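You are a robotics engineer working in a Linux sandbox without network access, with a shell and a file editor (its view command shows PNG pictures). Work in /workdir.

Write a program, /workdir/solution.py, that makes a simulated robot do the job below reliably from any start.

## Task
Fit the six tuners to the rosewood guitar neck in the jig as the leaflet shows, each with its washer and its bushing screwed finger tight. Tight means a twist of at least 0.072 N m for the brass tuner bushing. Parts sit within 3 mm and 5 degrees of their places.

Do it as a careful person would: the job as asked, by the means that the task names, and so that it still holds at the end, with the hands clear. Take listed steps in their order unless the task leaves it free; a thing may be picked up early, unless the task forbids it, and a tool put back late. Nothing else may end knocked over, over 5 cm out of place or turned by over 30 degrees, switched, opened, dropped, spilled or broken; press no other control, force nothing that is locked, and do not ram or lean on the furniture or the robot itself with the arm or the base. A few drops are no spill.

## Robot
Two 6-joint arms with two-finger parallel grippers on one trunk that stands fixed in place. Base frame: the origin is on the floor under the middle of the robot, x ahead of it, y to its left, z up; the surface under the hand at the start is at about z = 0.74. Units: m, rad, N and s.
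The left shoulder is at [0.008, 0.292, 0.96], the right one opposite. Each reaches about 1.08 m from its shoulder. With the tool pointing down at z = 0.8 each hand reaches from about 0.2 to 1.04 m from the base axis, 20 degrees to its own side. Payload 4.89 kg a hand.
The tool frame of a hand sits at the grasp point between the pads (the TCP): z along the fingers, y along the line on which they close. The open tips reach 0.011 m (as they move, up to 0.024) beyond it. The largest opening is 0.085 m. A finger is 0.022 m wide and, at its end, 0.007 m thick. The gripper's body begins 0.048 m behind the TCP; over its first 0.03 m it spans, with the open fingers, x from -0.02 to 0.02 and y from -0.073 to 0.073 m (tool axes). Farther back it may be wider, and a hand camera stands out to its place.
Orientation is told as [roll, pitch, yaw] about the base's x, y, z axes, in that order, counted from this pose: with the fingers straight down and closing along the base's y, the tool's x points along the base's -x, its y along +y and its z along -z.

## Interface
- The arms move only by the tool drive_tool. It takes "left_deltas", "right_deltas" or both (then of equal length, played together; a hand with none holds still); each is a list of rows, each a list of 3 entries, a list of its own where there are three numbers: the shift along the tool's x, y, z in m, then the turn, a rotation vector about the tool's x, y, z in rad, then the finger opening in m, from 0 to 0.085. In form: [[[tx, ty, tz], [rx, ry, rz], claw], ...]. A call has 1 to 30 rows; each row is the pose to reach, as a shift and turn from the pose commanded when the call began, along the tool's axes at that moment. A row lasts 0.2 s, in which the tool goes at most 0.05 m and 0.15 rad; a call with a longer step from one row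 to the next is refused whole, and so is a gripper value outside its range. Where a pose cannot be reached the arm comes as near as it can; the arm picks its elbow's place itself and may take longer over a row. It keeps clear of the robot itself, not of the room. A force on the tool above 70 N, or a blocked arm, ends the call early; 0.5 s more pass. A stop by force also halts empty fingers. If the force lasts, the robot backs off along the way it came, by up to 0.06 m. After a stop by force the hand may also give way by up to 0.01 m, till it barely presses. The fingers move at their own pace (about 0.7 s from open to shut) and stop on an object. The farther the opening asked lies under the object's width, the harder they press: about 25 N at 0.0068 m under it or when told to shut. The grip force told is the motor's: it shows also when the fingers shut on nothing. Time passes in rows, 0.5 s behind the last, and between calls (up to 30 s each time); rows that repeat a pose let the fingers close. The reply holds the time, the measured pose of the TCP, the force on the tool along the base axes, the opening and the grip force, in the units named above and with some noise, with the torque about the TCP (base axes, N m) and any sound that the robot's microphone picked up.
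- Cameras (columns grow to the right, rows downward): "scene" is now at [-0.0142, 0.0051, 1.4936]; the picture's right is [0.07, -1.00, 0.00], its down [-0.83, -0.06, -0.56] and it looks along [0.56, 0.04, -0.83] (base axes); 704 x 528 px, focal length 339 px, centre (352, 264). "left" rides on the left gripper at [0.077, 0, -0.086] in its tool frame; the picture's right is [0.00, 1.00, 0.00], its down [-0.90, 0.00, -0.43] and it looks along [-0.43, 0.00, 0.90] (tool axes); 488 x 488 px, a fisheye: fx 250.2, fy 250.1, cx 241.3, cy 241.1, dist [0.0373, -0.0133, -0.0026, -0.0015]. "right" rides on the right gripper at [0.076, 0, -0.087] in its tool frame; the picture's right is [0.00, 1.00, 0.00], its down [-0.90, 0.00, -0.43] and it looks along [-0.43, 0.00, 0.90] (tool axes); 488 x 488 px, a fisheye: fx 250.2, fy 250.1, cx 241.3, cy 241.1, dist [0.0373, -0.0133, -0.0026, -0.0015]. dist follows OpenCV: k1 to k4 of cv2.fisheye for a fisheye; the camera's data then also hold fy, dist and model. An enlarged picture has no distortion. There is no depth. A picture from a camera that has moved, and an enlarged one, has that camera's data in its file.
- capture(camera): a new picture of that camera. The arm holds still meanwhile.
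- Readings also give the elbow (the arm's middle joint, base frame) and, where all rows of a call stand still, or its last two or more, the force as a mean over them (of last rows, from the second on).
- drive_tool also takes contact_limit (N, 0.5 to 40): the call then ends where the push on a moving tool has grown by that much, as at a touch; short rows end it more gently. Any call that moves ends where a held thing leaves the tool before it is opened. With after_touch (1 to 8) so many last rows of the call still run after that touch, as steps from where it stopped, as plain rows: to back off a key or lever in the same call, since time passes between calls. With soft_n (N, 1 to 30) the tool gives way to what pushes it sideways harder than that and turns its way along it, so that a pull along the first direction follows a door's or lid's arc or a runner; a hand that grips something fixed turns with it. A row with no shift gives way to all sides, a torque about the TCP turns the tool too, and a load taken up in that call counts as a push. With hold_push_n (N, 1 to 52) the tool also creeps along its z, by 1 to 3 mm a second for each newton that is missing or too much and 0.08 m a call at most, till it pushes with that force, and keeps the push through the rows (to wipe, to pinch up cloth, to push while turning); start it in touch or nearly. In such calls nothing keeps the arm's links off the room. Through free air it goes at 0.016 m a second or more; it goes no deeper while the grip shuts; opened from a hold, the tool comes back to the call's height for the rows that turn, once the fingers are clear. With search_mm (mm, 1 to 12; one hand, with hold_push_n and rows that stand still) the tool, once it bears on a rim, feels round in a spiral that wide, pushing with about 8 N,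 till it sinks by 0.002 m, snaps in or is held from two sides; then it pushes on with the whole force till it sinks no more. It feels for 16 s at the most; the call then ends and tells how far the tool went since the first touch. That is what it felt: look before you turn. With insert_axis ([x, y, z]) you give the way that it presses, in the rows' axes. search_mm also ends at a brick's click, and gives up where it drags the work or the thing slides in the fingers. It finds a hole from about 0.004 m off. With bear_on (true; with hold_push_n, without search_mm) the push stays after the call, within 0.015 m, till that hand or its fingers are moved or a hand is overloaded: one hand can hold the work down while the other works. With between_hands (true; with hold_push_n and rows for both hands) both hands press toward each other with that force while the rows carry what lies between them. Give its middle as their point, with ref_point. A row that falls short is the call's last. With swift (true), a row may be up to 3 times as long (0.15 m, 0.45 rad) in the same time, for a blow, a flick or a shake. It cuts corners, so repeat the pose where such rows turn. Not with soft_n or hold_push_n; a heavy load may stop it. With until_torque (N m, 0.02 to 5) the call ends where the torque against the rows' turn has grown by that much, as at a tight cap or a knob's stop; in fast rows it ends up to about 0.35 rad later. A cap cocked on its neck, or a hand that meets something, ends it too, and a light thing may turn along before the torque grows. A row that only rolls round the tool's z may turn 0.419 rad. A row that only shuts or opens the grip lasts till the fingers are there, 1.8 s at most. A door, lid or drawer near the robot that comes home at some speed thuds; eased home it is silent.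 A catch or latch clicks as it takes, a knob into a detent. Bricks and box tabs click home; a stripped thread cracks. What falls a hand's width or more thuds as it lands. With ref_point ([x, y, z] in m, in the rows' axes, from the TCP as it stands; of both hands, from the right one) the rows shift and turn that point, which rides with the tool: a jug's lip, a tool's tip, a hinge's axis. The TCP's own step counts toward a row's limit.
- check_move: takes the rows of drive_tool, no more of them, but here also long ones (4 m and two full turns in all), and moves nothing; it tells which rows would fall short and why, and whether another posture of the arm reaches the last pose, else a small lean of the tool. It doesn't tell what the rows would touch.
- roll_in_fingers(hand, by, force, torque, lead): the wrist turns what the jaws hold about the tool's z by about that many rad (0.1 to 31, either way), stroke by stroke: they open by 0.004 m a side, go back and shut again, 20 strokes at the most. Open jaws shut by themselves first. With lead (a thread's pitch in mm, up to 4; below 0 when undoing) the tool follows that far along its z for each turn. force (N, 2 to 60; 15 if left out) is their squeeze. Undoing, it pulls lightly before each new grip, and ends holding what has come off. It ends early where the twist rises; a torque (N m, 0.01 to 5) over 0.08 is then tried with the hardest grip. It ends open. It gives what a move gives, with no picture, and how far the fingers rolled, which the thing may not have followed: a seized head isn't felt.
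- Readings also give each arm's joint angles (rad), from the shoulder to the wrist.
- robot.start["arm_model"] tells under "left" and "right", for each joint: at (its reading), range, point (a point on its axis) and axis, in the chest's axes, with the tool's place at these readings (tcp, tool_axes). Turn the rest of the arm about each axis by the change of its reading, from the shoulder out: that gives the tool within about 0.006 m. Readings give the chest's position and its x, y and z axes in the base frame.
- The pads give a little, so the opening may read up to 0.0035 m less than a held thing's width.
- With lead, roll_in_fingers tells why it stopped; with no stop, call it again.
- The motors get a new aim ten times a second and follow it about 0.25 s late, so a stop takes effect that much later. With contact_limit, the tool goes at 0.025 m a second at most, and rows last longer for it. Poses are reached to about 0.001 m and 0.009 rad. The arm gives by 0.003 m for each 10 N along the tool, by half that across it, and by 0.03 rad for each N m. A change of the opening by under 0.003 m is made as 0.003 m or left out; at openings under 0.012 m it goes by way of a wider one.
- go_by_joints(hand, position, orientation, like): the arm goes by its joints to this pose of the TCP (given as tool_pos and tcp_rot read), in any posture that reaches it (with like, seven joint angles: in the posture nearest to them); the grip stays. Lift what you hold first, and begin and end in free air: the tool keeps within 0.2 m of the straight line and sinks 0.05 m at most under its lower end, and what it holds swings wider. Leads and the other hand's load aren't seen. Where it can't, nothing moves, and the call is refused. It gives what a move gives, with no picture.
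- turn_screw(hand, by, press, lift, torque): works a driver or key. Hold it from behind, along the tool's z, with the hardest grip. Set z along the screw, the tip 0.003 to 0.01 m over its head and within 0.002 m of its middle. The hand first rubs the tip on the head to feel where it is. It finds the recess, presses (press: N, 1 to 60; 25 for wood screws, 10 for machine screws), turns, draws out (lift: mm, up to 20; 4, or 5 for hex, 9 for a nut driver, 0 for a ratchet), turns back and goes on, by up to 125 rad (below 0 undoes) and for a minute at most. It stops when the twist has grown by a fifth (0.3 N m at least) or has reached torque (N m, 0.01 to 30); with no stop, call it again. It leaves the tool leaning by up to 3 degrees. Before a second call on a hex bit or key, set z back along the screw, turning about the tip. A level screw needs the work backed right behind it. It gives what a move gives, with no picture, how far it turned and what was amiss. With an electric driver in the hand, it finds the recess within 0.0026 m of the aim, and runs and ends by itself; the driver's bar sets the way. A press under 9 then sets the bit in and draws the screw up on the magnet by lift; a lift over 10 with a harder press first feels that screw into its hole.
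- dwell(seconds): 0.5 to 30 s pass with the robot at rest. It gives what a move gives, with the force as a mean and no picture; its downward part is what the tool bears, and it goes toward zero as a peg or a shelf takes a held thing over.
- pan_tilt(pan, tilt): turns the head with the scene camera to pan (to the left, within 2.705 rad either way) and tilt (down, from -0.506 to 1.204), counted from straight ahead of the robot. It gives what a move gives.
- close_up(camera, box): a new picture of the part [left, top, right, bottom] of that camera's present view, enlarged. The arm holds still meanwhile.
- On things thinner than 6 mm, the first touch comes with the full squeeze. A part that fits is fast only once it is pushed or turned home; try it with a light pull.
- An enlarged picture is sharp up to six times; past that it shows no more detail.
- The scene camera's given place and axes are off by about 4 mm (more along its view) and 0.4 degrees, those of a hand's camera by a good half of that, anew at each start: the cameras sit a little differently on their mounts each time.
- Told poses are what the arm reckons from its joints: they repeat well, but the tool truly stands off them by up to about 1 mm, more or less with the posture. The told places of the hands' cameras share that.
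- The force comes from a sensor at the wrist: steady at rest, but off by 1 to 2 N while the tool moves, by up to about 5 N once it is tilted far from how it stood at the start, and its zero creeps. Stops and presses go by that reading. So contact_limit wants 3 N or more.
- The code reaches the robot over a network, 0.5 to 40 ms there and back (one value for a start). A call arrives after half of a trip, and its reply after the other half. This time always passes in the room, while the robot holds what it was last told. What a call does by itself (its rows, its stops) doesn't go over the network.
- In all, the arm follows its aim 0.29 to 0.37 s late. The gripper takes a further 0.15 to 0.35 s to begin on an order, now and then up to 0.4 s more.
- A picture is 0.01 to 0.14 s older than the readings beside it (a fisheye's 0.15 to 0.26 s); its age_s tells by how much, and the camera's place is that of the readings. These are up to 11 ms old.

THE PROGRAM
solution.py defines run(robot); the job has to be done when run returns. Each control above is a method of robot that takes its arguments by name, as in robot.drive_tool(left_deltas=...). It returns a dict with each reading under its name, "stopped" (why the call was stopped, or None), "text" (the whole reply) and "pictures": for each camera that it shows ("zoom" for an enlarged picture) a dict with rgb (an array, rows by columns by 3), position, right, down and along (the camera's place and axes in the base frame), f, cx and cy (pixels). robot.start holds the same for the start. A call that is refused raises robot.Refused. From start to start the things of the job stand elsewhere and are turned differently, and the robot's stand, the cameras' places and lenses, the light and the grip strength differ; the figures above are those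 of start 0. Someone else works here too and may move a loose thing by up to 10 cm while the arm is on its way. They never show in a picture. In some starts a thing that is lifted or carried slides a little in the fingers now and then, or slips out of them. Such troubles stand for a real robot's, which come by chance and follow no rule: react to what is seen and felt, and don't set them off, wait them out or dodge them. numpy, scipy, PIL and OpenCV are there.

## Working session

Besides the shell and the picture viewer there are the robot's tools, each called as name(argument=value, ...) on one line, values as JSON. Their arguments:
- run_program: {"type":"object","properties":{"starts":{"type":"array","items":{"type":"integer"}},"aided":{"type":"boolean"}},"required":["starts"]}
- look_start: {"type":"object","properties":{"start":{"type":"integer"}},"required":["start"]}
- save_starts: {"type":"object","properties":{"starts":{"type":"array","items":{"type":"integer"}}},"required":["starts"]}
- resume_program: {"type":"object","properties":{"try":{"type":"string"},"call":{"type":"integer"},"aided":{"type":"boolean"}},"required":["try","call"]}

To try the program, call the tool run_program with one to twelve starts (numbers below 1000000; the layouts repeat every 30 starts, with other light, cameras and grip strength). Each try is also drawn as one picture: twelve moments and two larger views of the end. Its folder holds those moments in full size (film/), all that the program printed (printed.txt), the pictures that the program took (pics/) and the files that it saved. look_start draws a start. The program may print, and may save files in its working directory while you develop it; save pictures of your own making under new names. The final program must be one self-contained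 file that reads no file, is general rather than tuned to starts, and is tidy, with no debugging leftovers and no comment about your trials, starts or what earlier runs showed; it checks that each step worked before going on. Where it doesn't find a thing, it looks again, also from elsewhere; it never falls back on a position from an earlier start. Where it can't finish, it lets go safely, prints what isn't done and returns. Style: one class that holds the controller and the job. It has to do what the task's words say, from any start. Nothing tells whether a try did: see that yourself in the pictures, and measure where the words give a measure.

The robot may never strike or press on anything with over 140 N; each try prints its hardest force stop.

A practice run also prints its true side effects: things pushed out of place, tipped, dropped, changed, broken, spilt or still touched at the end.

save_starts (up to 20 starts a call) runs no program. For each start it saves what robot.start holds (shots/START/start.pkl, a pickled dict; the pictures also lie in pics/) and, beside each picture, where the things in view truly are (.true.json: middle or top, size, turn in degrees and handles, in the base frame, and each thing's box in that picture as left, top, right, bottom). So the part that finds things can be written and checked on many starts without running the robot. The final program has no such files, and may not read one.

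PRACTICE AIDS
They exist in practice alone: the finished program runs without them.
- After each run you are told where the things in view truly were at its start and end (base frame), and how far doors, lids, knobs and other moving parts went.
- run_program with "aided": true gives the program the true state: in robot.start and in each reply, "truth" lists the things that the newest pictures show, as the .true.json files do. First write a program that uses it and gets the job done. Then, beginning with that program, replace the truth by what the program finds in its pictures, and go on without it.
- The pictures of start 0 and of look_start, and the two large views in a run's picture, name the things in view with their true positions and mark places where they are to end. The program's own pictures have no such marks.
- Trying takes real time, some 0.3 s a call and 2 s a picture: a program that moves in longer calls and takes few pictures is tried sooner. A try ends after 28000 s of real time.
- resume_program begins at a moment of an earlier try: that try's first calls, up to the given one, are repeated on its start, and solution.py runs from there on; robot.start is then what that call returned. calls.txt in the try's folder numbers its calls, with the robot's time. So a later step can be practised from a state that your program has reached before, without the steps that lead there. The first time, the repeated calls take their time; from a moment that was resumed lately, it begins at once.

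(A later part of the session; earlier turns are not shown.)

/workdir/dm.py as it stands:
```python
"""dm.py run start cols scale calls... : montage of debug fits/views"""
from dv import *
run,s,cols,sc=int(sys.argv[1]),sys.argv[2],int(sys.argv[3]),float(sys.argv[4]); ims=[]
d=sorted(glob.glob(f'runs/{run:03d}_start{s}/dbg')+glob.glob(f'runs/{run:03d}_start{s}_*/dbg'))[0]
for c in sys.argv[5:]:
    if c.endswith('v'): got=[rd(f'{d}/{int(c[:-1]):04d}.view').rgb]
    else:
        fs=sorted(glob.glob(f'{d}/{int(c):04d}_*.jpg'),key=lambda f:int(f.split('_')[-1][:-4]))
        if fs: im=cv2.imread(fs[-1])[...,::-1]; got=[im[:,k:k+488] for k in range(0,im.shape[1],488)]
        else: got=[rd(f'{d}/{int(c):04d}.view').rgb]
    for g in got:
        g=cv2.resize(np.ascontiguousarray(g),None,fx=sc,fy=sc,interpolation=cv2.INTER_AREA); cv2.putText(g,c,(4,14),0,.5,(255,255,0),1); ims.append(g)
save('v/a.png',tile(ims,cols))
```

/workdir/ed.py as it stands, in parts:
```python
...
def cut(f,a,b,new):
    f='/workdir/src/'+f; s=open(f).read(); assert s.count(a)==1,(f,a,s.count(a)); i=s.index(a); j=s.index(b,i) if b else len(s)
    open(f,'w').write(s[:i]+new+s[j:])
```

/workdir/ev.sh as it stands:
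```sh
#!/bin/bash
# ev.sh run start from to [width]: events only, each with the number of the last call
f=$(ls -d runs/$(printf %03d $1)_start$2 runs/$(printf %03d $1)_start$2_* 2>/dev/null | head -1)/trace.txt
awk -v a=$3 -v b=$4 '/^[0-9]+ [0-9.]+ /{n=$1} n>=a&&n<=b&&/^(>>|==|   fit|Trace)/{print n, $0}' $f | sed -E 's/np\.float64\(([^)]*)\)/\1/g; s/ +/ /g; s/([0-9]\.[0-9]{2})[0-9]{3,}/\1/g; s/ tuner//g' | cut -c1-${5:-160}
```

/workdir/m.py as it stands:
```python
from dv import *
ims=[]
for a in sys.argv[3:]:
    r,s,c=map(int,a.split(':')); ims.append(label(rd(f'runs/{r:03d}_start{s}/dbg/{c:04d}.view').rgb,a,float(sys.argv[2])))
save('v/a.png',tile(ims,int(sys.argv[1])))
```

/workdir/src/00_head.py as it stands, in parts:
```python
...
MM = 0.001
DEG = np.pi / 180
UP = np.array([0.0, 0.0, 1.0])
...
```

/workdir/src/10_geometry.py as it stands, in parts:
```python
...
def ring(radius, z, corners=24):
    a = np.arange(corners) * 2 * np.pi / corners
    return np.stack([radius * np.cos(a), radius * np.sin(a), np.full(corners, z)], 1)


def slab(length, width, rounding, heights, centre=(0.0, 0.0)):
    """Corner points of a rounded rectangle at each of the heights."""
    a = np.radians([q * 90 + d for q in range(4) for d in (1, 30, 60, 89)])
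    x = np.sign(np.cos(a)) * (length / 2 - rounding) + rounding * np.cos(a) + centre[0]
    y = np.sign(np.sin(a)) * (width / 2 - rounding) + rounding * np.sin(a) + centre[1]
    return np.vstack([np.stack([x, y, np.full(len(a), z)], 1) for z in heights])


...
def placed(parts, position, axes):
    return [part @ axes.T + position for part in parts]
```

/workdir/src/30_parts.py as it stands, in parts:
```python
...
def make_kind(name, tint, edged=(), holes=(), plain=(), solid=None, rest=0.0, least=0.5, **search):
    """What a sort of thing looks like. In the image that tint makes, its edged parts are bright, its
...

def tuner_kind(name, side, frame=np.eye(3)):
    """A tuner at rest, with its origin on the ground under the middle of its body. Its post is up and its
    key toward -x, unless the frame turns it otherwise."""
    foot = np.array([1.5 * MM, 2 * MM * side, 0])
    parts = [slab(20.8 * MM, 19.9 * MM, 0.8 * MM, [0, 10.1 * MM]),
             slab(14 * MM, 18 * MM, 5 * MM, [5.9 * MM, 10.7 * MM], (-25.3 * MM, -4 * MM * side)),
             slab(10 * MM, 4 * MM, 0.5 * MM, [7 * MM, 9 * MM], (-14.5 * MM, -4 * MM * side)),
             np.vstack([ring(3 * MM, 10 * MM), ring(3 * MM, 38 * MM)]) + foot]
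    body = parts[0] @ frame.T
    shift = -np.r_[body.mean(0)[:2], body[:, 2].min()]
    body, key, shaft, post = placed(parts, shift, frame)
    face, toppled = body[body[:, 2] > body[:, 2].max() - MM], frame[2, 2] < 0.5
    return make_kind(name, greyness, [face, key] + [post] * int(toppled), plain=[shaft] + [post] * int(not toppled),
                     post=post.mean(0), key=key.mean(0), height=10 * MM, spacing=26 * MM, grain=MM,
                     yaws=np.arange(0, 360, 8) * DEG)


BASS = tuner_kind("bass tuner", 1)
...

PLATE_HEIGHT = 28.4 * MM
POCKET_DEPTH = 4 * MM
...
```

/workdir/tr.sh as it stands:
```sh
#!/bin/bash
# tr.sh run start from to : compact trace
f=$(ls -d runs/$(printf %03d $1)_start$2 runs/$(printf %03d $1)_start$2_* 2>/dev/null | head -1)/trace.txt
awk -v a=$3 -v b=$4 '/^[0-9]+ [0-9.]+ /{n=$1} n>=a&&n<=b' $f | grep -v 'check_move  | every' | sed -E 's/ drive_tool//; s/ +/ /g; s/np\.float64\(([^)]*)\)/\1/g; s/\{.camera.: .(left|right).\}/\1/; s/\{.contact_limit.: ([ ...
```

View /workdir/v/a.png

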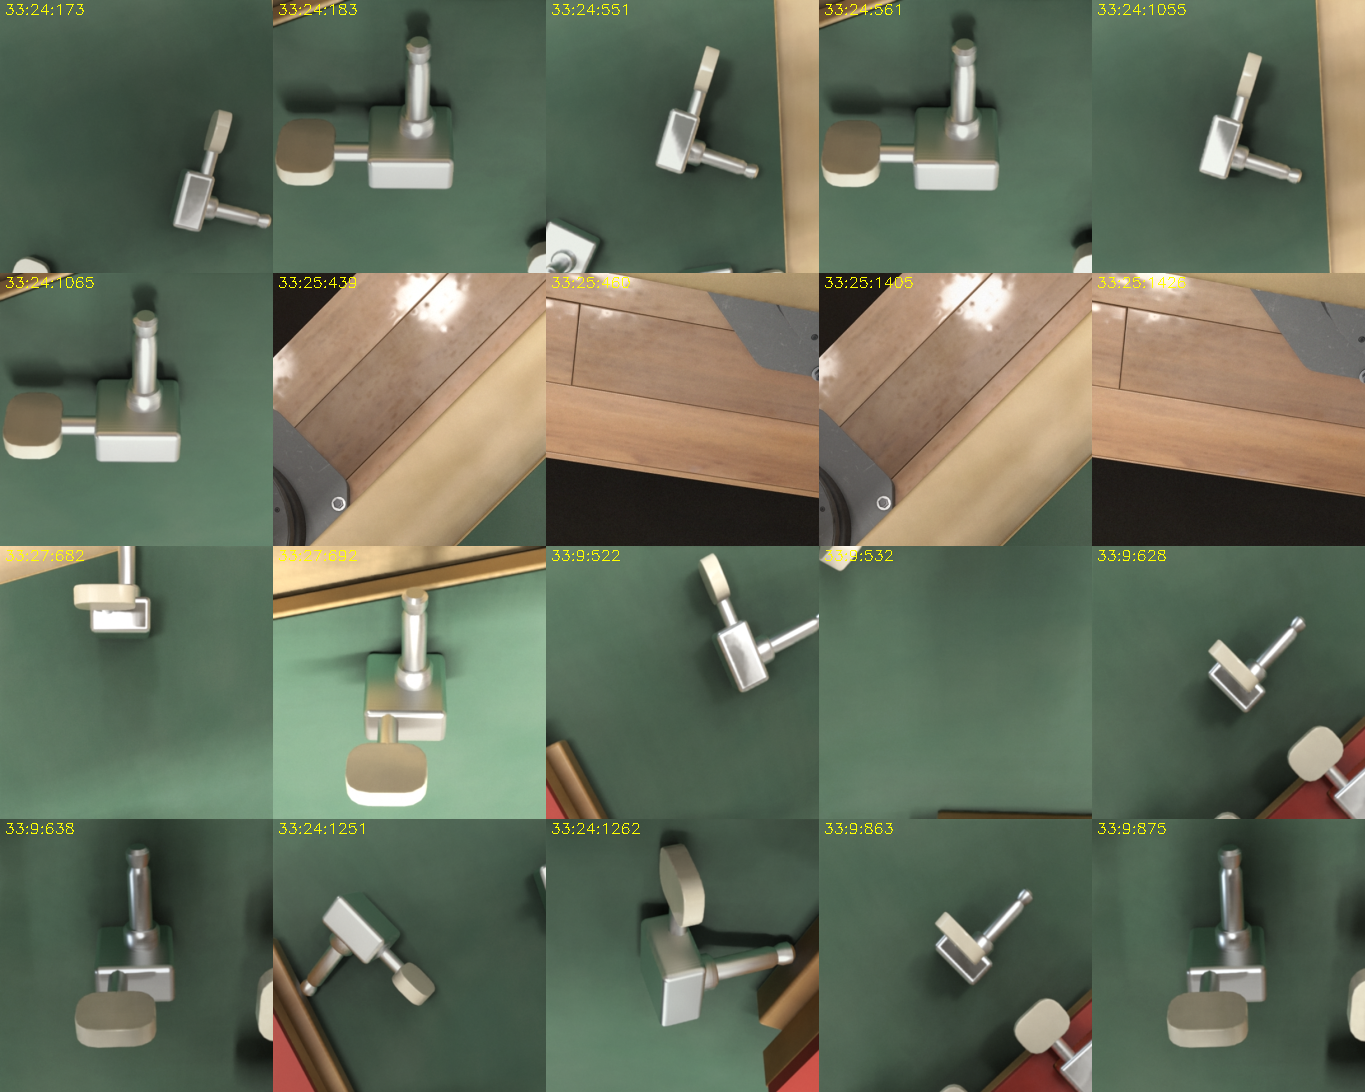

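```bash
cd /workdir && cat > e.py <<'E'
from dv import *
from scipy.spatial import ConvexHull
P=np.vstack(BASS.solid)
# centre of mass guess
vol=[20.8*19.9*10.1, 14*18*4.8*.9, 10*4*2*1.5, np.pi*9*28]
for dens in ([1,1,1,1],[1,.2,1,1]):
    w=np.array(vol)*dens; com=sum(wi*p.mean(0) for wi,p in zip(w,BASS.edged[:0]+[np.vstack([BASS.edged[0],BASS.edged[0]*[1,1,0]]),BASS.edged[1],BASS.plain[0],BASS.plain[1]]))/w.sum()
    P=np.vstack(BASS.solid+[BASS.edged[0]*[1,1,0]])
    H=ConvexHull(P); print('com',com*1000)
    seen=[]
    for s,e in zip(H.simplices,H.equations):
        n=e[:3]; d=-(com@n+e[3]); q=com+d*n
        T=P[s]; b=np.linalg.lstsq(np.vstack([T.T,np.ones(3)]),np.r_[q,1],rcond=None)[0]
        if b.min()>-0.03: print(np.round(n,2),round(d*1000,1),np.round(b,2),np.round(T*1000).tolist())
E
python3 e.py; ./ev.sh 33 25 300 470 250 | grep "seen\|close" | head -30; ls runs/033_start25; tail -c 1500 runs/033_start25/printed.txt
```

```text
com [-4.5455 -0.526   8.1069]
[ 0.98 -0.    0.21] 15.0 [0.51 0.04 0.45] [[10.0, -9.0, 10.0], [5.0, 2.0, 38.0], [10.0, 9.0, 10.0]]
[0.   0.98 0.17] 10.7 [ 0.27 -0.    0.74] [[10.0, 10.0, 10.0], [2.0, 5.0, 38.0], [-10.0, 10.0, 10.0]]
[-0.66  0.    0.75] 20.4 [0.46 0.18 0.35] [[-2.0, 2.0, 38.0], [-32.0, -8.0, 11.0], [-32.0, 0.0, 11.0]]
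[ 0.09 -0.94  0.33] 10.8 [0.05 0.39 0.56] [[1.0, -1.0, 38.0], [-23.0, -13.0, 11.0], [10.0, -10.0, 10.0]]
[-0.62 -0.17  0.76] 20.6 [0.48 0.33 0.19] [[-1.0, 1.0, 38.0], [-32.0, -8.0, 11.0], [-32.0, -11.0, 11.0]]
[-0.66  0.09  0.74] 20.4 [0.37 0.09 0.54] [[-1.0, 3.0, 38.0], [-2.0, 2.0, 38.0], [-32.0, 0.0, 11.0]]
[-0.   -0.89 -0.46] 12.1 [ 0.57  0.45 -0.01] [[10.0, -10.0, 0.0], [-23.0, -13.0, 6.0], [-27.0, -13.0, 6.0]]
[ 0.09 -1.   -0.  ] 10.7 [0.22 0.4  0.38] [[10.0, -10.0, 0.0], [-23.0, -13.0, 11.0], [10.0, -10.0, 10.0]]
[-0.96 -0.27 -0.  ] 28.8 [0.46 0.49 0.05] [[-32.0, -8.0, 11.0], [-32.0, -8.0, 6.0], [-32.0, -11.0, 6.0]]
[-1. -0. -0.] 27.8 [0.08 0.38 0.54] [[-32.0, -8.0, 11.0], [-32.0, 0.0, 11.0], [-32.0, 0.0, 6.0]]
[ 0.  1. -0.] 10.5 [0.2  0.26 0.54] [[-10.0, 10.0, 0.0], [10.0, 10.0, 10.0], [-10.0, 10.0, 10.0]]
[ 0. -0. -1.] 8.1 [0.28 0.25 0.47] [[10.0, -9.0, 0.0], [-10.0, -9.0, 0.0], [-10.0, 9.0, 0.0]]
[ 1.  0. -0.] 14.9 [0.2  0.33 0.47] [[10.0, -9.0, 0.0], [10.0, -9.0, 10.0], [10.0, 9.0, 10.0]]
com [-1.1414  0.0438  8.0752]
[ 0.98 -0.    0.21] 11.7 [0.49 0.01 0.49] [[10.0, -9.0, 10.0], [5.0, 2.0, 38.0], [10.0, 9.0, 10.0]]
[0.   0.98 0.17] 10.1 [ 0.45 -0.01  0.56] [[10.0, 10.0, 10.0], [2.0, 5.0, 38.0], [-10.0, 10.0, 10.0]]
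[-0.66  0.    0.75] 22.6 [0.52 0.13 0.35] [[-2.0, 2.0, 38.0], [-32.0, -8.0, 11.0], [-32.0, 0.0, 11.0]]
[ 0.09 -0.94  0.33] 11.1 [0.05 0.28 0.66] [[1.0, -1.0, 38.0], [-23.0, -13.0, 11.0], [10.0, -10.0, 10.0]]
[-0.62 -0.17  0.76] 22.8 [0.54 0.11 0.35] [[-1.0, 1.0, 38.0], [-32.0, -8.0, 11.0], [-32.0, -11.0, 11.0]]
[ 0.09 -1.   -0.  ] 10.9 [0.22 0.3  0.49] [[10.0, -10.0, 0.0], [-23.0, -13.0, 11.0], [10.0, -10.0, 10.0]]
[-0.96 -0.27 -0.  ] 32.2 [0.45 0.35 0.2 ] [[-32.0, -8.0, 11.0], [-32.0, -8.0, 6.0], [-32.0, -11.0, 6.0]]
[-1. -0. -0.] 31.2 [0.01 0.45 0.55] [[-32.0, -8.0, 11.0], [-32.0, 0.0, 11.0], [-32.0, 0.0, 6.0]]
[ 0.  1. -0.] 9.9 [0.2  0.44 0.36] [[-10.0, 10.0, 0.0], [10.0, 10.0, 10.0], [-10.0, 10.0, 10.0]]
[ 0. -0. -1.] 8.1 [0.45 0.05 0.5 ] [[10.0, -9.0, 0.0], [-10.0, -9.0, 0.0], [-10.0, 9.0, 0.0]]
[ 1.  0. -0.] 11.5 [0.2 0.3 0.5] [[10.0, -9.0, 0.0], [10.0, -9.0, 10.0], [10.0, 9.0, 10.0]]
305 >> close [('toppled1', 0.46), ('toppled4', 0.36)]
311 >> close []
317 >> close [('bass', 0.32), ('treble', 0.96), ('toppled0', 0.14), ('toppled1', 0.19), ('toppled2', 0.16), ('toppled3', 0.15), ('toppled4', 0.22), ('toppled5', 0.16)]
323 >> close [('bass', 0.15), ('treble', 0.24), ('toppled1', 0.29), ('toppled2', 0.17), ('toppled4', 0.25), ('toppled5', 0.16)]
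329 >> close [('bass', 0.34), ('treble', 0.98), ('toppled0', 0.18), ('toppled1', 0.2), ('toppled2', 0.2), ('toppled3', 0.16), ('toppled4', 0.26), ('toppled5', 0.19)]
335 >> close [('bass', 0.18), ('treble', 0.14), ('toppled0', 0.14), ('toppled1', 0.22), ('toppled2', 0.24), ('toppled3', 0.13), ('toppled4', 0.2), ('toppled5', 0.19)]
341 >> close [('treble', 0.24), ('toppled0', 0.18), ('toppled1', 0.38), ('toppled2', 0.37), ('toppled3', 0.19), ('toppled4', 0.26), ('toppled5', 0.29)]
347 >> close [('bass', 0.14), ('treble', 0.15), ('toppled0', 0.19), ('toppled1', 0.47), ('toppled2', 0.39), ('toppled3', 0.23), ('toppled4', 0.33), ('toppled5', 0.38)]
353 >> close [('bass', 0.37), ('treble', 0.94), ('toppled1', 0.22), ('toppled4', 0.18)]
359 >> close [('bass', 0.17), ('treble', 0.19), ('toppled1', 0.18), ('toppled4', 0.21)]
365 >> close []
370 >> seen [('treble', [0.307, 0.343, 0.749], 0.93), ('treble', [0.459, 0.344, 0.749], 0.9), ('toppled5', [0.403, 0.391, 0.749], 0.78), ('bass', [0.481, 0.33, 0.749], 0.64), ('bass', [0.282, 0.335, 0.749], 0.61), ('toppled1', [0.228, 0.352, 0.749], 
375 >> close [('treble', 0.27), ('toppled0', 0.19), ('toppled1', 0.39), ('toppled2', 0.36), ('toppled3', 0.22), ('toppled4', 0.34), ('toppled5', 0.37)]
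381 >> close [('bass', 0.18), ('treble', 0.21), ('toppled0', 0.15), ('toppled1', 0.23), ('toppled2', 0.22), ('toppled3', 0.16), ('toppled4', 0.19), ('toppled5', 0.21)]
387 >> close [('bass', 0.18), ('treble', 0.18), ('toppled1', 0.17), ('toppled4', 0.15)]
393 >> close []
398 >> seen [('treble', [0.46, 0.343, 0.749], 0.9), ('treble', [0.54, 0.445, 0.749], 0.89), ('toppled4', [0.564, 0.435, 0.749], 0.64), ('toppled4', [0.483, 0.33, 0.749], 0.63), ('toppled1', [0.391, 0.413, 0.749], 0.58), ('treble', [0.394, 0.387, 0.74
403 >> close [('bass', 0.18), ('treble', 0.14), ('toppled0', 0.16), ('toppled1', 0.26), ('toppled2', 0.15), ('toppled3', 0.15), ('toppled4', 0.26), ('toppled5', 0.14)]
409 >> close [('bass', 0.18), ('treble', 0.24), ('toppled0', 0.14), ('toppled1', 0.21), ('toppled2', 0.12), ('toppled3', 0.13), ('toppled4', 0.18), ('toppled5', 0.1)]
415 >> close [('treble', 0.26), ('toppled0', 0.16), ('toppled1', 0.37), ('toppled2', 0.38), ('toppled3', 0.2), ('toppled4', 0.25), ('toppled5', 0.28)]
420 >> seen [('treble', [0.46, 0.343, 0.749], 0.9), ('treble', [0.54, 0.445, 0.749], 0.89), ('treble', [0.394, 0.387, 0.749], 0.53), ('treble', [0.307, 0.343, 0.749], 0.93)]
424 >> seen [('treble', [0.541, 0.445, 0.749], 0.89), ('toppled4', [0.565, 0.435, 0.749], 0.62), ('treble', [0.46, 0.343, 0.749], 0.9), ('treble', [0.394, 0.387, 0.749], 0.53), ('treble', [0.307, 0.343, 0.749], 0.93)]
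429 >> close [('bass', 0.12), ('treble', 0.2), ('toppled1', 0.27), ('toppled2', 0.16), ('toppled4', 0.16), ('toppled5', 0.12)]
434 >> seen [('toppled4', [0.222, 0.26, 0.749], 0.61), ('bass', [0.2, 0.033, 0.749], 0.58), ('toppled1', [0.223, 0.055, 0.749], 0.55), ('treble', [0.541, 0.445, 0.749], 0.89), ('treble', [0.46, 0.343, 0.749], 0.9), ('treble', [0.394, 0.387, 0.749], 0
439 >> close [('toppled1', 0.54), ('toppled4', 0.38)]
calls.txt
dbg
film
film.png
pics
printed.txt
solution.py
trace.txt
dropped [92]
fitted 0 [141]
dropped [191]
fitted 1 [267]
exp [365] no loose bass tuner is to be seen
trouble [460] fit_tuner (2,) the toppled tuner1 has moved
trouble [589] fit_tuner (2,) the toppled tuner1 has moved
trouble [741] fit_tuner (2,) no loose bass tuner is to be seen
trouble [863] fit_tuner (2,) no loose bass tuner is to be seen
trouble [995] fit_tuner (2,) no loose bass tuner is to be seen
trouble [1129] fit_tuner (2,) no loose bass tuner is to be seen
FAILED 2 no loose bass tuner is to be seen
dropped [1175]
fitted 3 [1214]
exp [1244] the left arm was stopped on its way
fitted 4 [1300]
dropped [1338]
trouble [1426] fit_tuner (5,) the toppled tuner1 has moved
trouble [1538] fit_tuner (5,) no loose treble tuner is to be seen
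trouble [1649] fit_tuner (5,) no loose treble tuner is to be seen
trouble [1746] fit_tuner (5,) no loose treble tuner is to be seen
trouble [1850] fit_tuner (5,) no loose treble tuner is to be seen
trouble [1955] fit_tuner (5,) no loose treble tuner is to be seen
FAILED 5 no loose treble tuner is to be seen
```

```bash
cd /workdir && python3 m.py 4 0.7 33:25:341 33:25:347 33:25:370 33:25:375 33:25:398 33:25:1343 33:26:420 33:24:1251
```

```text
(no output)
```

View /workdir/v/a.png

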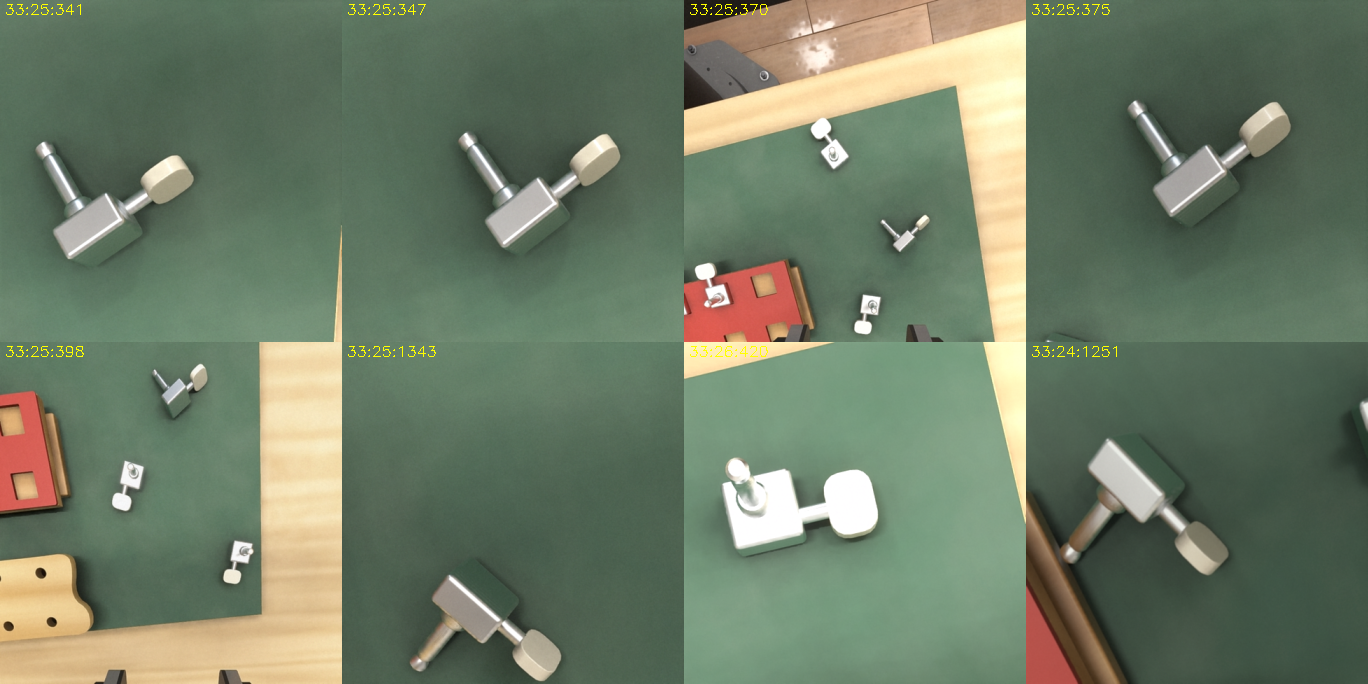

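```bash
cd /workdir && for p in "2 218" "2 404" "2 563" "2 617" "9 407" "22 379" "22 458" "26 229" "27 290" "27 558" "28 119" "22 189" "9 590" "24 1113" "24 1314"; do set -- $p; echo "== $1 $2"; ./ev.sh 33 $1 $(($2-40)) $2 110 | grep "grasps" | tail -1 | cut -c1-60; ./tr.sh 33 $1 $(($2-3)) $2 190 | grep -v "^T\|^>>\|fit\|check_move" | sed -E 's/ M\[[^]]*\]//' | tail -3; done
```

```text
== 2 218
196 >> grasps left [(0.0, 0, 0, 0), (7.0, 0, 0, 0), (7.0, 30
216 236.9 l [665.8 204. 810.7 11. 37. -4. ] w19.9 g41.0 F[-2.5, 0.0, 9.6] 
217 238.2 l [666. 203.9 810.7 12. 37. -4. ] w19.9 g41.1 F[-4.1, 0.0, 14.3] 
218 239.4 l [667.1 203.8 810.9 12. 49. 3. ] w19.9 g40.6 F[-3.5, 0.5, 18.3] 
== 2 404
383 >> grasps left [(0.0, 180, -20, 0), (1.3, 180, 0, 0), (1
402 402.0 l [ 593.2 336.8 859.3 -428. -349. -2. ] w5.7 g38.2 F[0.0, 0.1, -0.3] | stops so far: 1, the hardest at 70 N
403 406.6 l [ 667.6 351.9 859.9 1171. 768. 4. ] w0.0 g28.1 F[-0.8, 0.5, -0.1] | stops so far: 1, the hardest at 70 N
404 406.9 l [ 667.6 352. 859.8 1171. 768. 4. ] w0.0 g32.7 F[-0.6, 1.0, -0.1] | stops so far: 1, the hardest at 70 N the held thing left the tool; the commanded pose is no
== 2 563
550 >> grasps left [(0.3, 180, 0, 0), (7.0, 0, 0, 0), (7.0, 
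561 573.5 l [ 606.5 370.9 778.4 2353. 3. -3. ] w19.9 g40.6 F[-0.2, -0.2, 0.4] | stops so far: 1, the hardest at 70 N
562 574.7 l [ 606.5 370.9 778.4 2353. 3. -3. ] w19.9 g40.6 F[0.1, -0.4, 0.7] | stops so far: 1, the hardest at 70 N
563 576.2 l [ 606.4 371. 819.2 2353. 0. 0. ] w0.0 g33.6 F[-0.1, -0.1, -0.5] | stops so far: 1, the hardest at 70 N the held thing left the tool; the commanded pose is n
== 2 617
601 >> grasps left [(4.5, 180, 0, 0), (7.0, 330, 0, 0), (7.2
614 624.1 l [ 595.7 377.7 818.8 2398. -1. -2. ] w19.9 g41.0 F[-0.1, 0.0, -0.7] | stops so far: 1, the hardest at 70 N
616 625.1 l [ 595.7 377.5 859. 2398. -1. -2. ] w19.9 g41.3 F[0.2, 0.0, -0.6] | stops so far: 1, the hardest at 70 N
617 627.1 l [ 643.3 289.7 859.1 1429. -4. 4. ] w0.0 g32.8 F[0.4, 0.1, -0.1] | heard: thud stops so far: 1, the hardest at 70 N the held thing left the tool; the command
== 9 407
387 >> grasps left [(10.0, 270, -20, 0), (10.1, 90, -20, 0),
405 457.5 l [ 304. 193.5 802.2 -3112. -351. -2. ] w4.7 g32.5 F[0.4, 0.4, 0.0] 
406 458.8 l [ 304. 193.5 802.2 -3112. -351. -2. ] w4.7 g31.9 F[0.5, 0.2, -0.2] 
407 460.2 l [ 303.4 193.6 847.2 -3112. -351. -2. ] w0.0 g25.8 F[0.1, 0.4, -0.6] | the held thing left the tool; the commanded pose is now the measured one
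== 22 379
361 >> grasps left [(10.0, 0, -20, 0), (11.3, 90, 0, 0), (11
376 425.4 l [ 379.1 266.2 777.7 -1972. -351. 0. ] w5.6 g31.5 F[0.5, 0.2, -0.5] 
377 427.0 l [ 379.2 266.3 822.8 -1972. -351. 0. ] w5.6 g31.5 F[0.0, 0.4, -2.4] 
379 428.2 l [ 378.7 266.5 859.1 -1970. -349. -2. ] w0.0 g27.2 F[0.9, 0.2, -1.0] | the held thing left the tool; the commanded pose is now the measured one
== 22 458
443 >> grasps left [(0.0, 0, 0, 0), (7.0, 0, 0, 0), (7.0, 30
455 507.0 l [ 388. 298.7 778.5 1150. -5. 0. ] w20.0 g33.2 F[0.6, -0.5, -0.3] 
456 508.6 l [ 387.9 298.6 818.4 1150. -5. 0. ] w20.0 g34.1 F[0.6, -0.2, -1.4] 
458 509.9 l [ 387.3 298.7 859.3 1150. -5. -2. ] w0.0 g27.6 F[0.2, -1.0, -1.1] | the held thing left the tool; the commanded pose is now the measured one
== 26 229
207 >> grasps left [(0.6, 180, -20, 0), (1.9, 180, 0, 0), (1
228 249.4 l [ 506.8 342.1 858.8 2443. -350. -1. ] w5.6 g36.0 F[-0.1, 0.3, -0.6] 
229 253.0 l [ 327.8 234.6 859.6 1717. 820. 5. ] w5.6 g35.2 F[0.4, 0.5, -1.2] | left hand out of reach, approached as far as the arm can: row 15 (row 15: the arm would mee
== 27 290
272 >> grasps left [(1.8, 180, -20, 0), (3.1, 180, 0, 0), (1
288 337.0 l [ 573.2 393.8 781.3 3143.2 -351. 0. ] w5.5 g23.6 F[0.3, -0.3, 1.0] 
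289 338.3 l [ 573.2 393.8 781.3 3143.2 -351. 0. ] w5.5 g24.1 F[0.6, -0.1, 0.9] 
290 339.9 l [ 573.4 393.9 826.3 3143.2 -351. 0. ] w0.0 g21.0 F[0.8, -0.1, 0.2] | the held thing left the tool; the commanded pose is now the measured one
== 27 558
541 >> grasps left [(0.0, 180, -20, 0), (1.3, 180, 0, 0), (1
556 664.1 l [ 567. 398.4 777.3 -1402. -349. 2. ] w5.5 g24.0 F[1.3, -1.3, 0.8] 
557 665.4 l [ 567. 398.4 777.3 -1402. -349. 2. ] w5.5 g23.2 F[1.0, -1.4, 0.7] 
558 667.0 l [ 567. 398.4 822.6 -1402. -349. 2. ] w0.0 g21.5 F[0.5, -1.0, -0.1] | the held thing left the tool; the commanded pose is now the measured one
== 28 119
98 >> grasps left [(10.0, 270, -20, 0), (11.1, 90, -20, 0), 
118 130.2 l [ 414.4 371.4 858.7 -461. -351. 2. ] w4.8 g21.8 F[-1.0, 0.3, -0.3] 
119 131.3 l [ 377.5 327.4 858.9 -426. -349. 0. ] w4.8 g21.6 F[-0.3, 1.1, -0.4] | left hand out of reach, approached as far as the arm can: row 2 (row 2: the arm would me
== 22 189
172 >> grasps left [(0.4, 180, -20, 0), (1.7, 180, 0, 0), (1
187 203.9 CL3.0 l [ 416.6 292.2 777.2 -2806. -347. 2. ] w17.6 g0.0 F[1.4, -1.3, -0.7] 
188 205.4 l [ 416.8 292.3 778. -2806. -347. 2. ] w0.0 g24.6 F[1.0, -0.9, 2.2] 
189 206.6 l [ 416.7 292.3 778. -2806. -347. 2. ] w0.0 g24.4 F[0.9, -0.6, 2.0] 
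== 9 590
572 >> grasps left [(2.5, 180, 0, 0), (10.8, 90, -20, 0), (1
588 636.9 CL3.0 l [ 336.5 359.3 777.3 -2172. -349. 2. ] w17.5 g0.1 F[0.6, 0.0, -0.2] 
589 638.2 l [ 336.5 359.3 777.3 -2172. -349. 2. ] w10.9 g34.8 F[0.3, 0.2, 0.2] 
590 639.5 l [ 336.5 359.3 777.4 -2172. -349. 2. ] w10.9 g35.4 F[0.6, 0.4, 0.1] 
== 24 1113
1097 >> grasps left [(10.4, 90, -20, 0), (10.9, 270, -20, 0)
1111 1042.9 CL3.0 l [ 361.8 252.9 802.2 379. -347. 0. ] w18.5 g0.0 F[-0.7, -0.4, 1.2] 
1112 1044.1 l [ 361.9 252.9 802.2 379. -347. 0. ] w0.0 g31.3 F[-0.8, -0.5, 1.0] 
1113 1045.2 l [ 361.9 252.9 802.2 379. -347. 0. ] w0.0 g31.1 F[-0.8, -0.5, 1.2] 
== 24 1314
1298 >> grasps left [(11.2, 90, -20, 0), (11.5, 270, -20, 0)
1312 1217.3 CL3.0 l [ 363. 253.4 801.7 377. -352. 2. ] w17.5 g0.0 F[-0.2, 1.0, 0.2] 
1313 1218.7 l [ 363.1 253.4 801.7 377. -352. 2. ] w0.0 g35.3 F[0.0, 1.0, 0.4] 
1314 1219.9 l [ 363.1 253.4 801.7 377. -352. 2. ] w0.0 g35.3 F[-0.2, 0.8, 0.4] 
```

```bash
cd /workdir && ./tr.sh 33 2 196 226 220 | grep -v "^T\|check_move"; ./tr.sh 33 26 226 231 420 | grep -v "^T"; ./tr.sh 33 28 115 120 420 | grep -v "^T"
```

```text
196 214.4 close_up left
 fit 0196_46 [-0.14 0.49 0. 0. 0. 50.17 0. 0. ] [0.97]
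 fit 0196_47 [ -0.17 -0.17 0. -0. -0. -43.39 0. 0. ] [0.29]
 fit 0196_48 [ 0.15 0.18 0. 0. -0. -8.33 0. 0. ] [0.22]
 fit 0196_49 [-0.54 0.31 0. -0. 0. 27.1 0. 0. ] [0.12]
 fit 0196_50 [-0.27 -0.2 0. 0. -0. 3.55 0. 0. ] [0.22]
 fit 0196_51 [ 0.04 0.2 -0. -0. 0. -27.6 0. 0. ] [0.22]
 fit 0196_52 [-1.01 0.06 -0. -0. 0. 3.38 0. 0. ] [0.15]
 fit 0196_53 [-0.3 -0.29 0. 0. -0. 5.15 0. 0. ] [0.2]
>> close [('bass tuner', 0.97), ('treble tuner', 0.29), ('toppled tuner0', 0.22), ('toppled tuner1', 0.12), ('toppled tuner2', 0.22), ('toppled tuner3', 0.22), ('toppled tuner4', 0.15), ('toppled tuner5', 0.2)]
>> grasps left [(0.0, 0, 0, 0), (7.0, 0, 0, 0), (7.0, 30, 0, 0), (7.0, 60, 0, 0)]
199 215.8 l [ 748.4 324.2 859.1 -138. 138. 2. ] w18.1 g0.1 F[-0.1, -0.2, -0.8] M[0.03, 0.01, -0.01] 
200 217.5 l [686.7 344.4 859.3 -89. -2. 0. ] w60.5 g0.1 F[0.2, -0.3, -0.1] M[0.04, 0.04, 0.0] 
201 219.1 l [686.8 344.4 818.8 -89. -2. 0. ] w60.5 g0.1 F[0.1, -0.5, 0.2] M[0.07, 0.01, 0.0] 
202 219.1 close_up left
 fit 0202_54 [-0.3 -0.48 -0.37 0. 0. 2.92 0.31 -0.08] [0.96 0.93]
>> fits [('bass tuner', 1.1, 0.93)]
 fit 0202_55 [-0.15 0.09 0. 0. -0. 3.55 0. 0. ] [0.95]
203 220.6 l [686.8 344.4 818.9 -89. -2. 0. ] w26.5 g0.1 F[-0.1, -0.3, 0.4] M[0.04, -0.02, 0.0] 
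204 221.9 l [686.8 344.4 818.9 -89. -2. 0. ] w26.5 g0.1 F[-0.1, -0.2, 0.6] M[0.02, -0.01, 0.01] 
205 222.7 l [686.8 344.4 818.9 -80. -2. 0. ] w26.5 g0.0 F[0.4, -0.6, 0.4] M[0.09, 0.06, 0.01] 
206 226.1 CL3.0 l [687.2 344.1 778.5 -80. -2. 0. ] w26.5 g0.0 F[0.0, -0.4, 0.7] M[0.04, 0.0, 0.02] 
207 227.5 l [687.3 344.1 778.6 -80. -2. 0. ] w19.9 g41.2 F[0.3, -0.3, 0.7] M[0.04, 0.03, 0.0] 
208 228.8 l [687.3 344.1 778.6 -80. -2. 0. ] w19.9 g40.6 F[0.2, -0.2, 0.6] M[0.01, 0.02, 0.01] 
209 230.4 l [686.9 344.3 819.2 -80. 5. 0. ] w19.9 g40.8 F[0.2, -0.1, -0.9] M[0.01, 0.04, -0.02] 
211 231.4 l [687.8 344.4 859.9 -80. 5. -2. ] w19.9 g40.8 F[-0.1, -0.4, -0.7] M[0.05, -0.02, -0.03] 
212 232.8 l [662.1 202.7 859.1 3. 2. -2. ] w19.9 g40.4 F[0.3, 0.1, -0.1] M[-0.03, 0.05, 0.01] 
213 234.5 l [662.1 202.8 819.1 3. 4. -2. ] w19.9 g40.9 F[0.0, -0.3, 0.5] M[0.06, 0.0, 0.01] 
214 234.5 close_up left
 fit 0214_56 [ 2.74 -0.5 -0.09 0.76 -45.37 3.98 0. 0. ] [0.54]
>> held [ 2.9565 -0.5 29.4092] 0.5426356589147286
215 235.7 l [665.6 204. 810.7 12. 40. -4. ] w19.9 g40.8 F[-1.5, -0.2, 5.0] M[0.03, 0.02, -0.03] 
216 236.9 l [665.8 204. 810.7 11. 37. -4. ] w19.9 g41.0 F[-2.5, 0.0, 9.6] M[-0.03, 0.02, -0.02] 
217 238.2 l [666. 203.9 810.7 12. 37. -4. ] w19.9 g41.1 F[-4.1, 0.0, 14.3] M[0.01, -0.02, -0.01] 
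218 239.4 l [667.1 203.8 810.9 12. 49. 3. ] w19.9 g40.6 F[-3.5, 0.5, 18.3] M[-0.03, -0.03, 0.0] 
>> TROUBLE the left arm was stopped on its way
219 240.6 l [666. 203.9 851. 12. 56. 7. ] w19.9 g40.6 F[-0.3, 0.4, -0.9] M[-0.08, -0.03, -0.02] 
220 242.8 l [687.4 344.8 858.5 -85. -5. -3. ] w19.9 g40.7 F[0.4, -0.7, -0.2] M[0.11, 0.05, -0.01] 
221 247.7 CL4 l [688.4 344.6 784.5 -85. -5. -2. ] w9.2 g41.4 F[-0.1, -1.0, 0.5] M[0.04, 0.01, -0.01] | stops so far: 1, the hardest at 70 N the force on the tool passed its limit at 70 N (the readings are from after the 
222 248.9 l [688.4 344.6 784.5 -85. -5. -3. ] w21.6 g0.2 F[-0.2, 0.1, 0.1] M[-0.03, -0.01, 0.0] | stops so far: 1, the hardest at 70 N
223 250.1 l [688.4 344.6 784.5 -85. -5. -3. ] w21.6 g0.0 F[0.0, -0.3, 0.3] M[0.04, 0.01, 0.0] | stops so far: 1, the hardest at 70 N
224 251.5 l [688.4 344.3 859.7 -85. -5. -2. ] w21.6 g0.0 F[-0.2, -0.4, -0.2] M[0.05, -0.03, -0.02] | stops so far: 1, the hardest at 70 N
== checkpoint 224 ('fit_tuner', (1,))
226 253.4 l [ 661.3 203.2 859.5 -875. 2. 4. ] w39.7 g0.0 F[0.2, -0.3, -0.4] M[0.04, 0.04, 0.01] | stops so far: 1, the hardest at 70 N
226 248.6 check_move | left hand would fall short: row 5 (row 5: the arm would meet the robot's body; short by 0.055 m and 0.0 rad; no clear posture reaches the last pose from here; it does with the tool turned by [-0.262, 0.0, 0.0] rad about the base axes)
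227 248.6 check_move | left hand would fall short: row 8 (row 8: the arm would meet the robot's body; short by 0.055 m and 0.0 rad; no clear posture reaches the last pose from here; it does with the tool turned by [-0.262, 0.0, 0.0] rad about the base axes)
228 249.4 l [ 506.8 342.1 858.8 2443. -350. -1. ] w5.6 g36.0 F[-0.1, 0.3, -0.6] M[-0.03, 0.0, -0.03] 
229 253.0 l [ 327.8 234.6 859.6 1717. 820. 5. ] w5.6 g35.2 F[0.4, 0.5, -1.2] M[-0.13, 0.03, 0.0] | left hand out of reach, approached as far as the arm can: row 15 (row 15: the arm would meet the robot's body; short by 0.011 m and 0.07 rad)
>> TROUBLE the left arm was stopped on its way
230 253.8 l [ 327.7 234.6 859.5 1717. 819. 5. ] w5.6 g35.5 F[1.2, 0.3, -0.9] M[-0.1, 0.11, -0.07] 
231 257.2 l [ 507. 341.7 859.9 2435. -344. 0. ] w5.6 g35.2 F[-0.4, 0.0, -0.3] M[0.0, -0.06, -0.05] 
115 129.3 l [ 415.1 371.7 825. -461. -351. 2. ] w4.8 g21.6 F[-0.6, -0.3, -0.4] M[0.04, -0.06, 0.03] 
116 129.3 check_move | left hand would fall short: row 2, 3 (row 2: the arm would meet the robot's body; short by 0.037 m and 0.017 rad; another posture of the arm reaches the last pose)
117 129.3 check_move | left hand would fall short: row 4, 5 (row 4: the arm would meet the robot's body; short by 0.009 m and 0.035 rad; another posture of the arm reaches the last pose)
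118 130.2 l [ 414.4 371.4 858.7 -461. -351. 2. ] w4.8 g21.8 F[-1.0, 0.3, -0.3] M[-0.04, -0.09, 0.01] 
119 131.3 l [ 377.5 327.4 858.9 -426. -349. 0. ] w4.8 g21.6 F[-0.3, 1.1, -0.4] M[-0.15, 0.0, -0.03] | left hand out of reach, approached as far as the arm can: row 2 (row 2: the arm would meet the robot's body; short by 0.005 m and 0.0 rad)
>> TROUBLE the left arm was stopped on its way
120 132.2 l [ 377.7 327.4 858.9 -426. -349. 0. ] w4.8 g21.2 F[-0.5, 1.3, -0.4] M[-0.17, -0.04, -0.03] 
```

```bash
cd /workdir && python3 dm.py 33 2 3 0.9 202 214 214v 188v 2>&1 | tail -1;  python3 dm.py 33 2 3 0.9 202 214 214v; grep -h ">> held" runs/03[0-3]_start*/trace.txt | awk 'NF<=8' | sed 's/[][]/ /g' | awk 'NF==6 && $6<0.85' | head -30
```

```text
IndexError: list index out of range
>> held  -0.1557  0.0074 30.143   0.7441860465116279
>> held  -0.3707  0.1089 30.1404  0.8253968253968254
>> held   0.7226  0.4878 29.9477  0.7615384615384615
>> held   0.1113 -0.0257 29.5066  0.7045454545454546
>> held   0.3399 -0.1133 29.5941  0.6771653543307087
>> held   2.9565 -0.5    29.4092  0.5426356589147286
```

View /workdir/v/a.png

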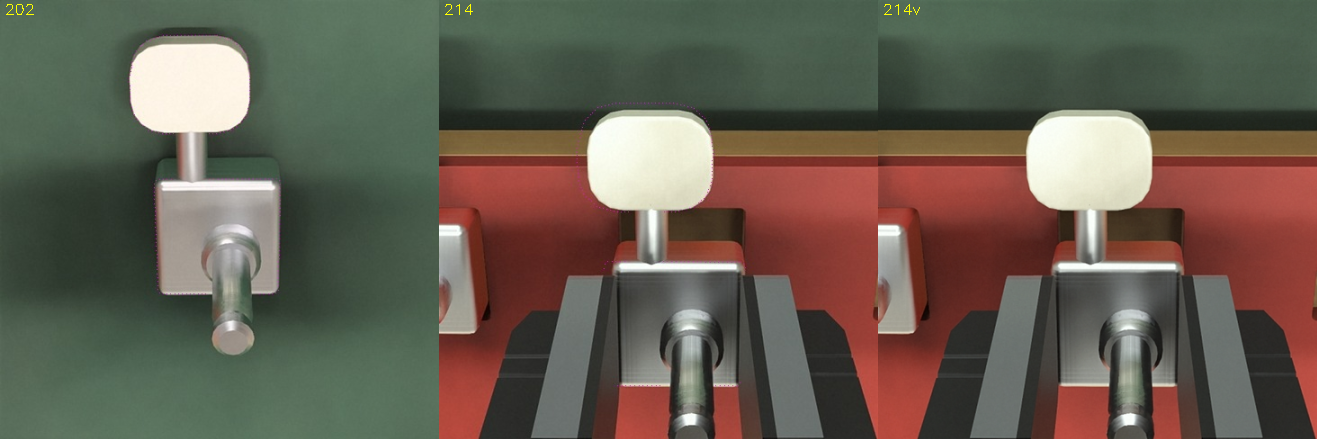

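```bash
cd /workdir && rm -rf src_ctx6 && cp -r src src_ctx6 && cat ed.py && cat t.py && cat > e.py <<'E'
from ed import *
cut('30_parts.py','def tuner_kind(','PLATE_HEIGHT','''def tuner_kind(name, side, up=UP):
    """A tuner at rest, with its origin on the ground under the middle of its body. Its post is up and its
    key toward -x; or else it has toppled so that another of its directions is up, with the post toward +x."""
    foot = np.array([1.5 * MM, 2 * MM * side, 0])
    parts = [slab(20.8 * MM, 19.9 * MM, 0.8 * MM, [0, 10.1 * MM]),
             slab(14 * MM, 18 * MM, 5 * MM, [5.9 * MM, 10.7 * MM], (-25.3 * MM, -4 * MM * side)),
             slab(10 * MM, 4 * MM, 0.5 * MM, [7 * MM, 9 * MM], (-14.5 * MM, -4 * MM * side)),
             np.vstack([ring(3 * MM, 10 * MM), ring(3 * MM, 38 * MM)]) + foot]
    toppled = up is not UP
    frame = Rotation.align_vectors([UP, [1, 0, 0]], [up, UP], [1e6, 1])[0].as_matrix() if toppled else np.eye(3)
    points = np.vstack(parts) @ frame.T
    body, key, shaft, post = placed(parts, -np.r_[(frame @ parts[0].mean(0))[:2], points[:, 2].min()], frame)
    heights = parts[0] @ np.round(up)
    face = body[heights > heights.max() - MM]
    return make_kind(name, greyness, [face, key] + [post] * toppled, plain=[shaft] + [post] * (not toppled),
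                     post=post.mean(0), key=key.mean(0), height=10 * MM, spacing=26 * MM, grain=MM,
                     yaws=np.arange(0, 360, 8) * DEG)


BASS = tuner_kind("bass tuner", 1)
TREBLE = tuner_kind("treble tuner", -1)
TOPPLED = [tuner_kind("toppled tuner", side, np.array(up) * [1, side, 1])
           for side in (1, -1) for up in ([0, -1, 0], [-1, 0, 0], [-0.09, 1, 0], [-0.09, 0.94, -0.33])]
TUNERS = [BASS, TREBLE, *TOPPLED]

''')
E
python3 e.py; sed -n 25,50p src/30_parts.py >/dev/null; grep -n "PLATE_HEIGHT" src/30_parts.py
```

```text
def sub(f,a,b):
    f='/workdir/src/'+f if not f.startswith('/') else f
    s=open(f).read(); assert s.count(a)==1,(f,a,s.count(a)); open(f,'w').write(s.replace(a,b))
def cut(f,a,b,new):
    f='/workdir/src/'+f; s=open(f).read(); assert s.count(a)==1,(f,a,s.count(a)); i=s.index(a); j=s.index(b,i) if b else len(s)
    open(f,'w').write(s[:i]+new+s[j:])
from dv import *
import re
from multiprocessing import Pool
exec(''.join(l for f in sorted(glob.glob('src/[5-8]*.py')) for l in open(f) if not l.rstrip().endswith('#dev')))
J=TunerFitter.__new__(TunerFitter); J.floor=.749; J.base={LEFT:np.array([.06,.42,.96])}; J.seats=[]; J.fitted=[]; J.setbacks=0
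def job(s):
    L=open(f'runs/032_start{s}/trace.txt').read().split('\n'); n=0; out=[]; ims=[]
    jig=[np.array(l.split('[')[1].split(']')[0].split(),float)/1000 for l in L if l.startswith('>> jig')][0]; J.jig=make_thing(PLATE,jig,np.eye(3))
    for l in L:
        m=re.match(r'(\d+) [\d.]+ ',l)
        if m:n=int(m[1])
        if 'lower_neck' in l or n>330:break
        if l.startswith('>> close'):
            v=view(32,s,n); c=middle(v)
            F=[(k,refine(m,[v],(2,2,0,0,0,8),(2,1.5,1,.5))) for k,m in enumerate(J.match(v,k,c,.03) for k in TUNERS) if m]
            if not F: out.append('-'); continue
            k,b=max(F,key=lambda f:f[1].score); second=max([f.score for j,f in F if (j>1)!=(k>1)]+[0]); txt=f'{k}:{b.score:.2f}/{second:.2f}'
            if b.score>.5:
                cl=J.clutter(b,v); o=J.toppled_grasps(b) if k>1 else J.tuner_grasps(b)
                r=[c+J.hindrance(LEFT,b,g,cl) for c,g in o]; txt+=f'[{r[0]:.0f},{min(r[1:]):.0f}]'
                if k>1 or 3<r[0]<1e3:
                    im=draw(v,placed(b.kind.solid,b.position,b.axes)); ims.append(label(im,f'{s} {n} {txt}',.6))
            out.append(txt.replace('0.','.'))
    return s,out,ims
R=Pool(2).map(job,[5,6,7,9,11,12,14,15,16,18,19,22])
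for s,o,_ in R: print(s,*o)
save('v/a.png',tile(sum([r[2] for r in R],[])[:18],6))
123:PLATE_HEIGHT = 28.4 * MM
```

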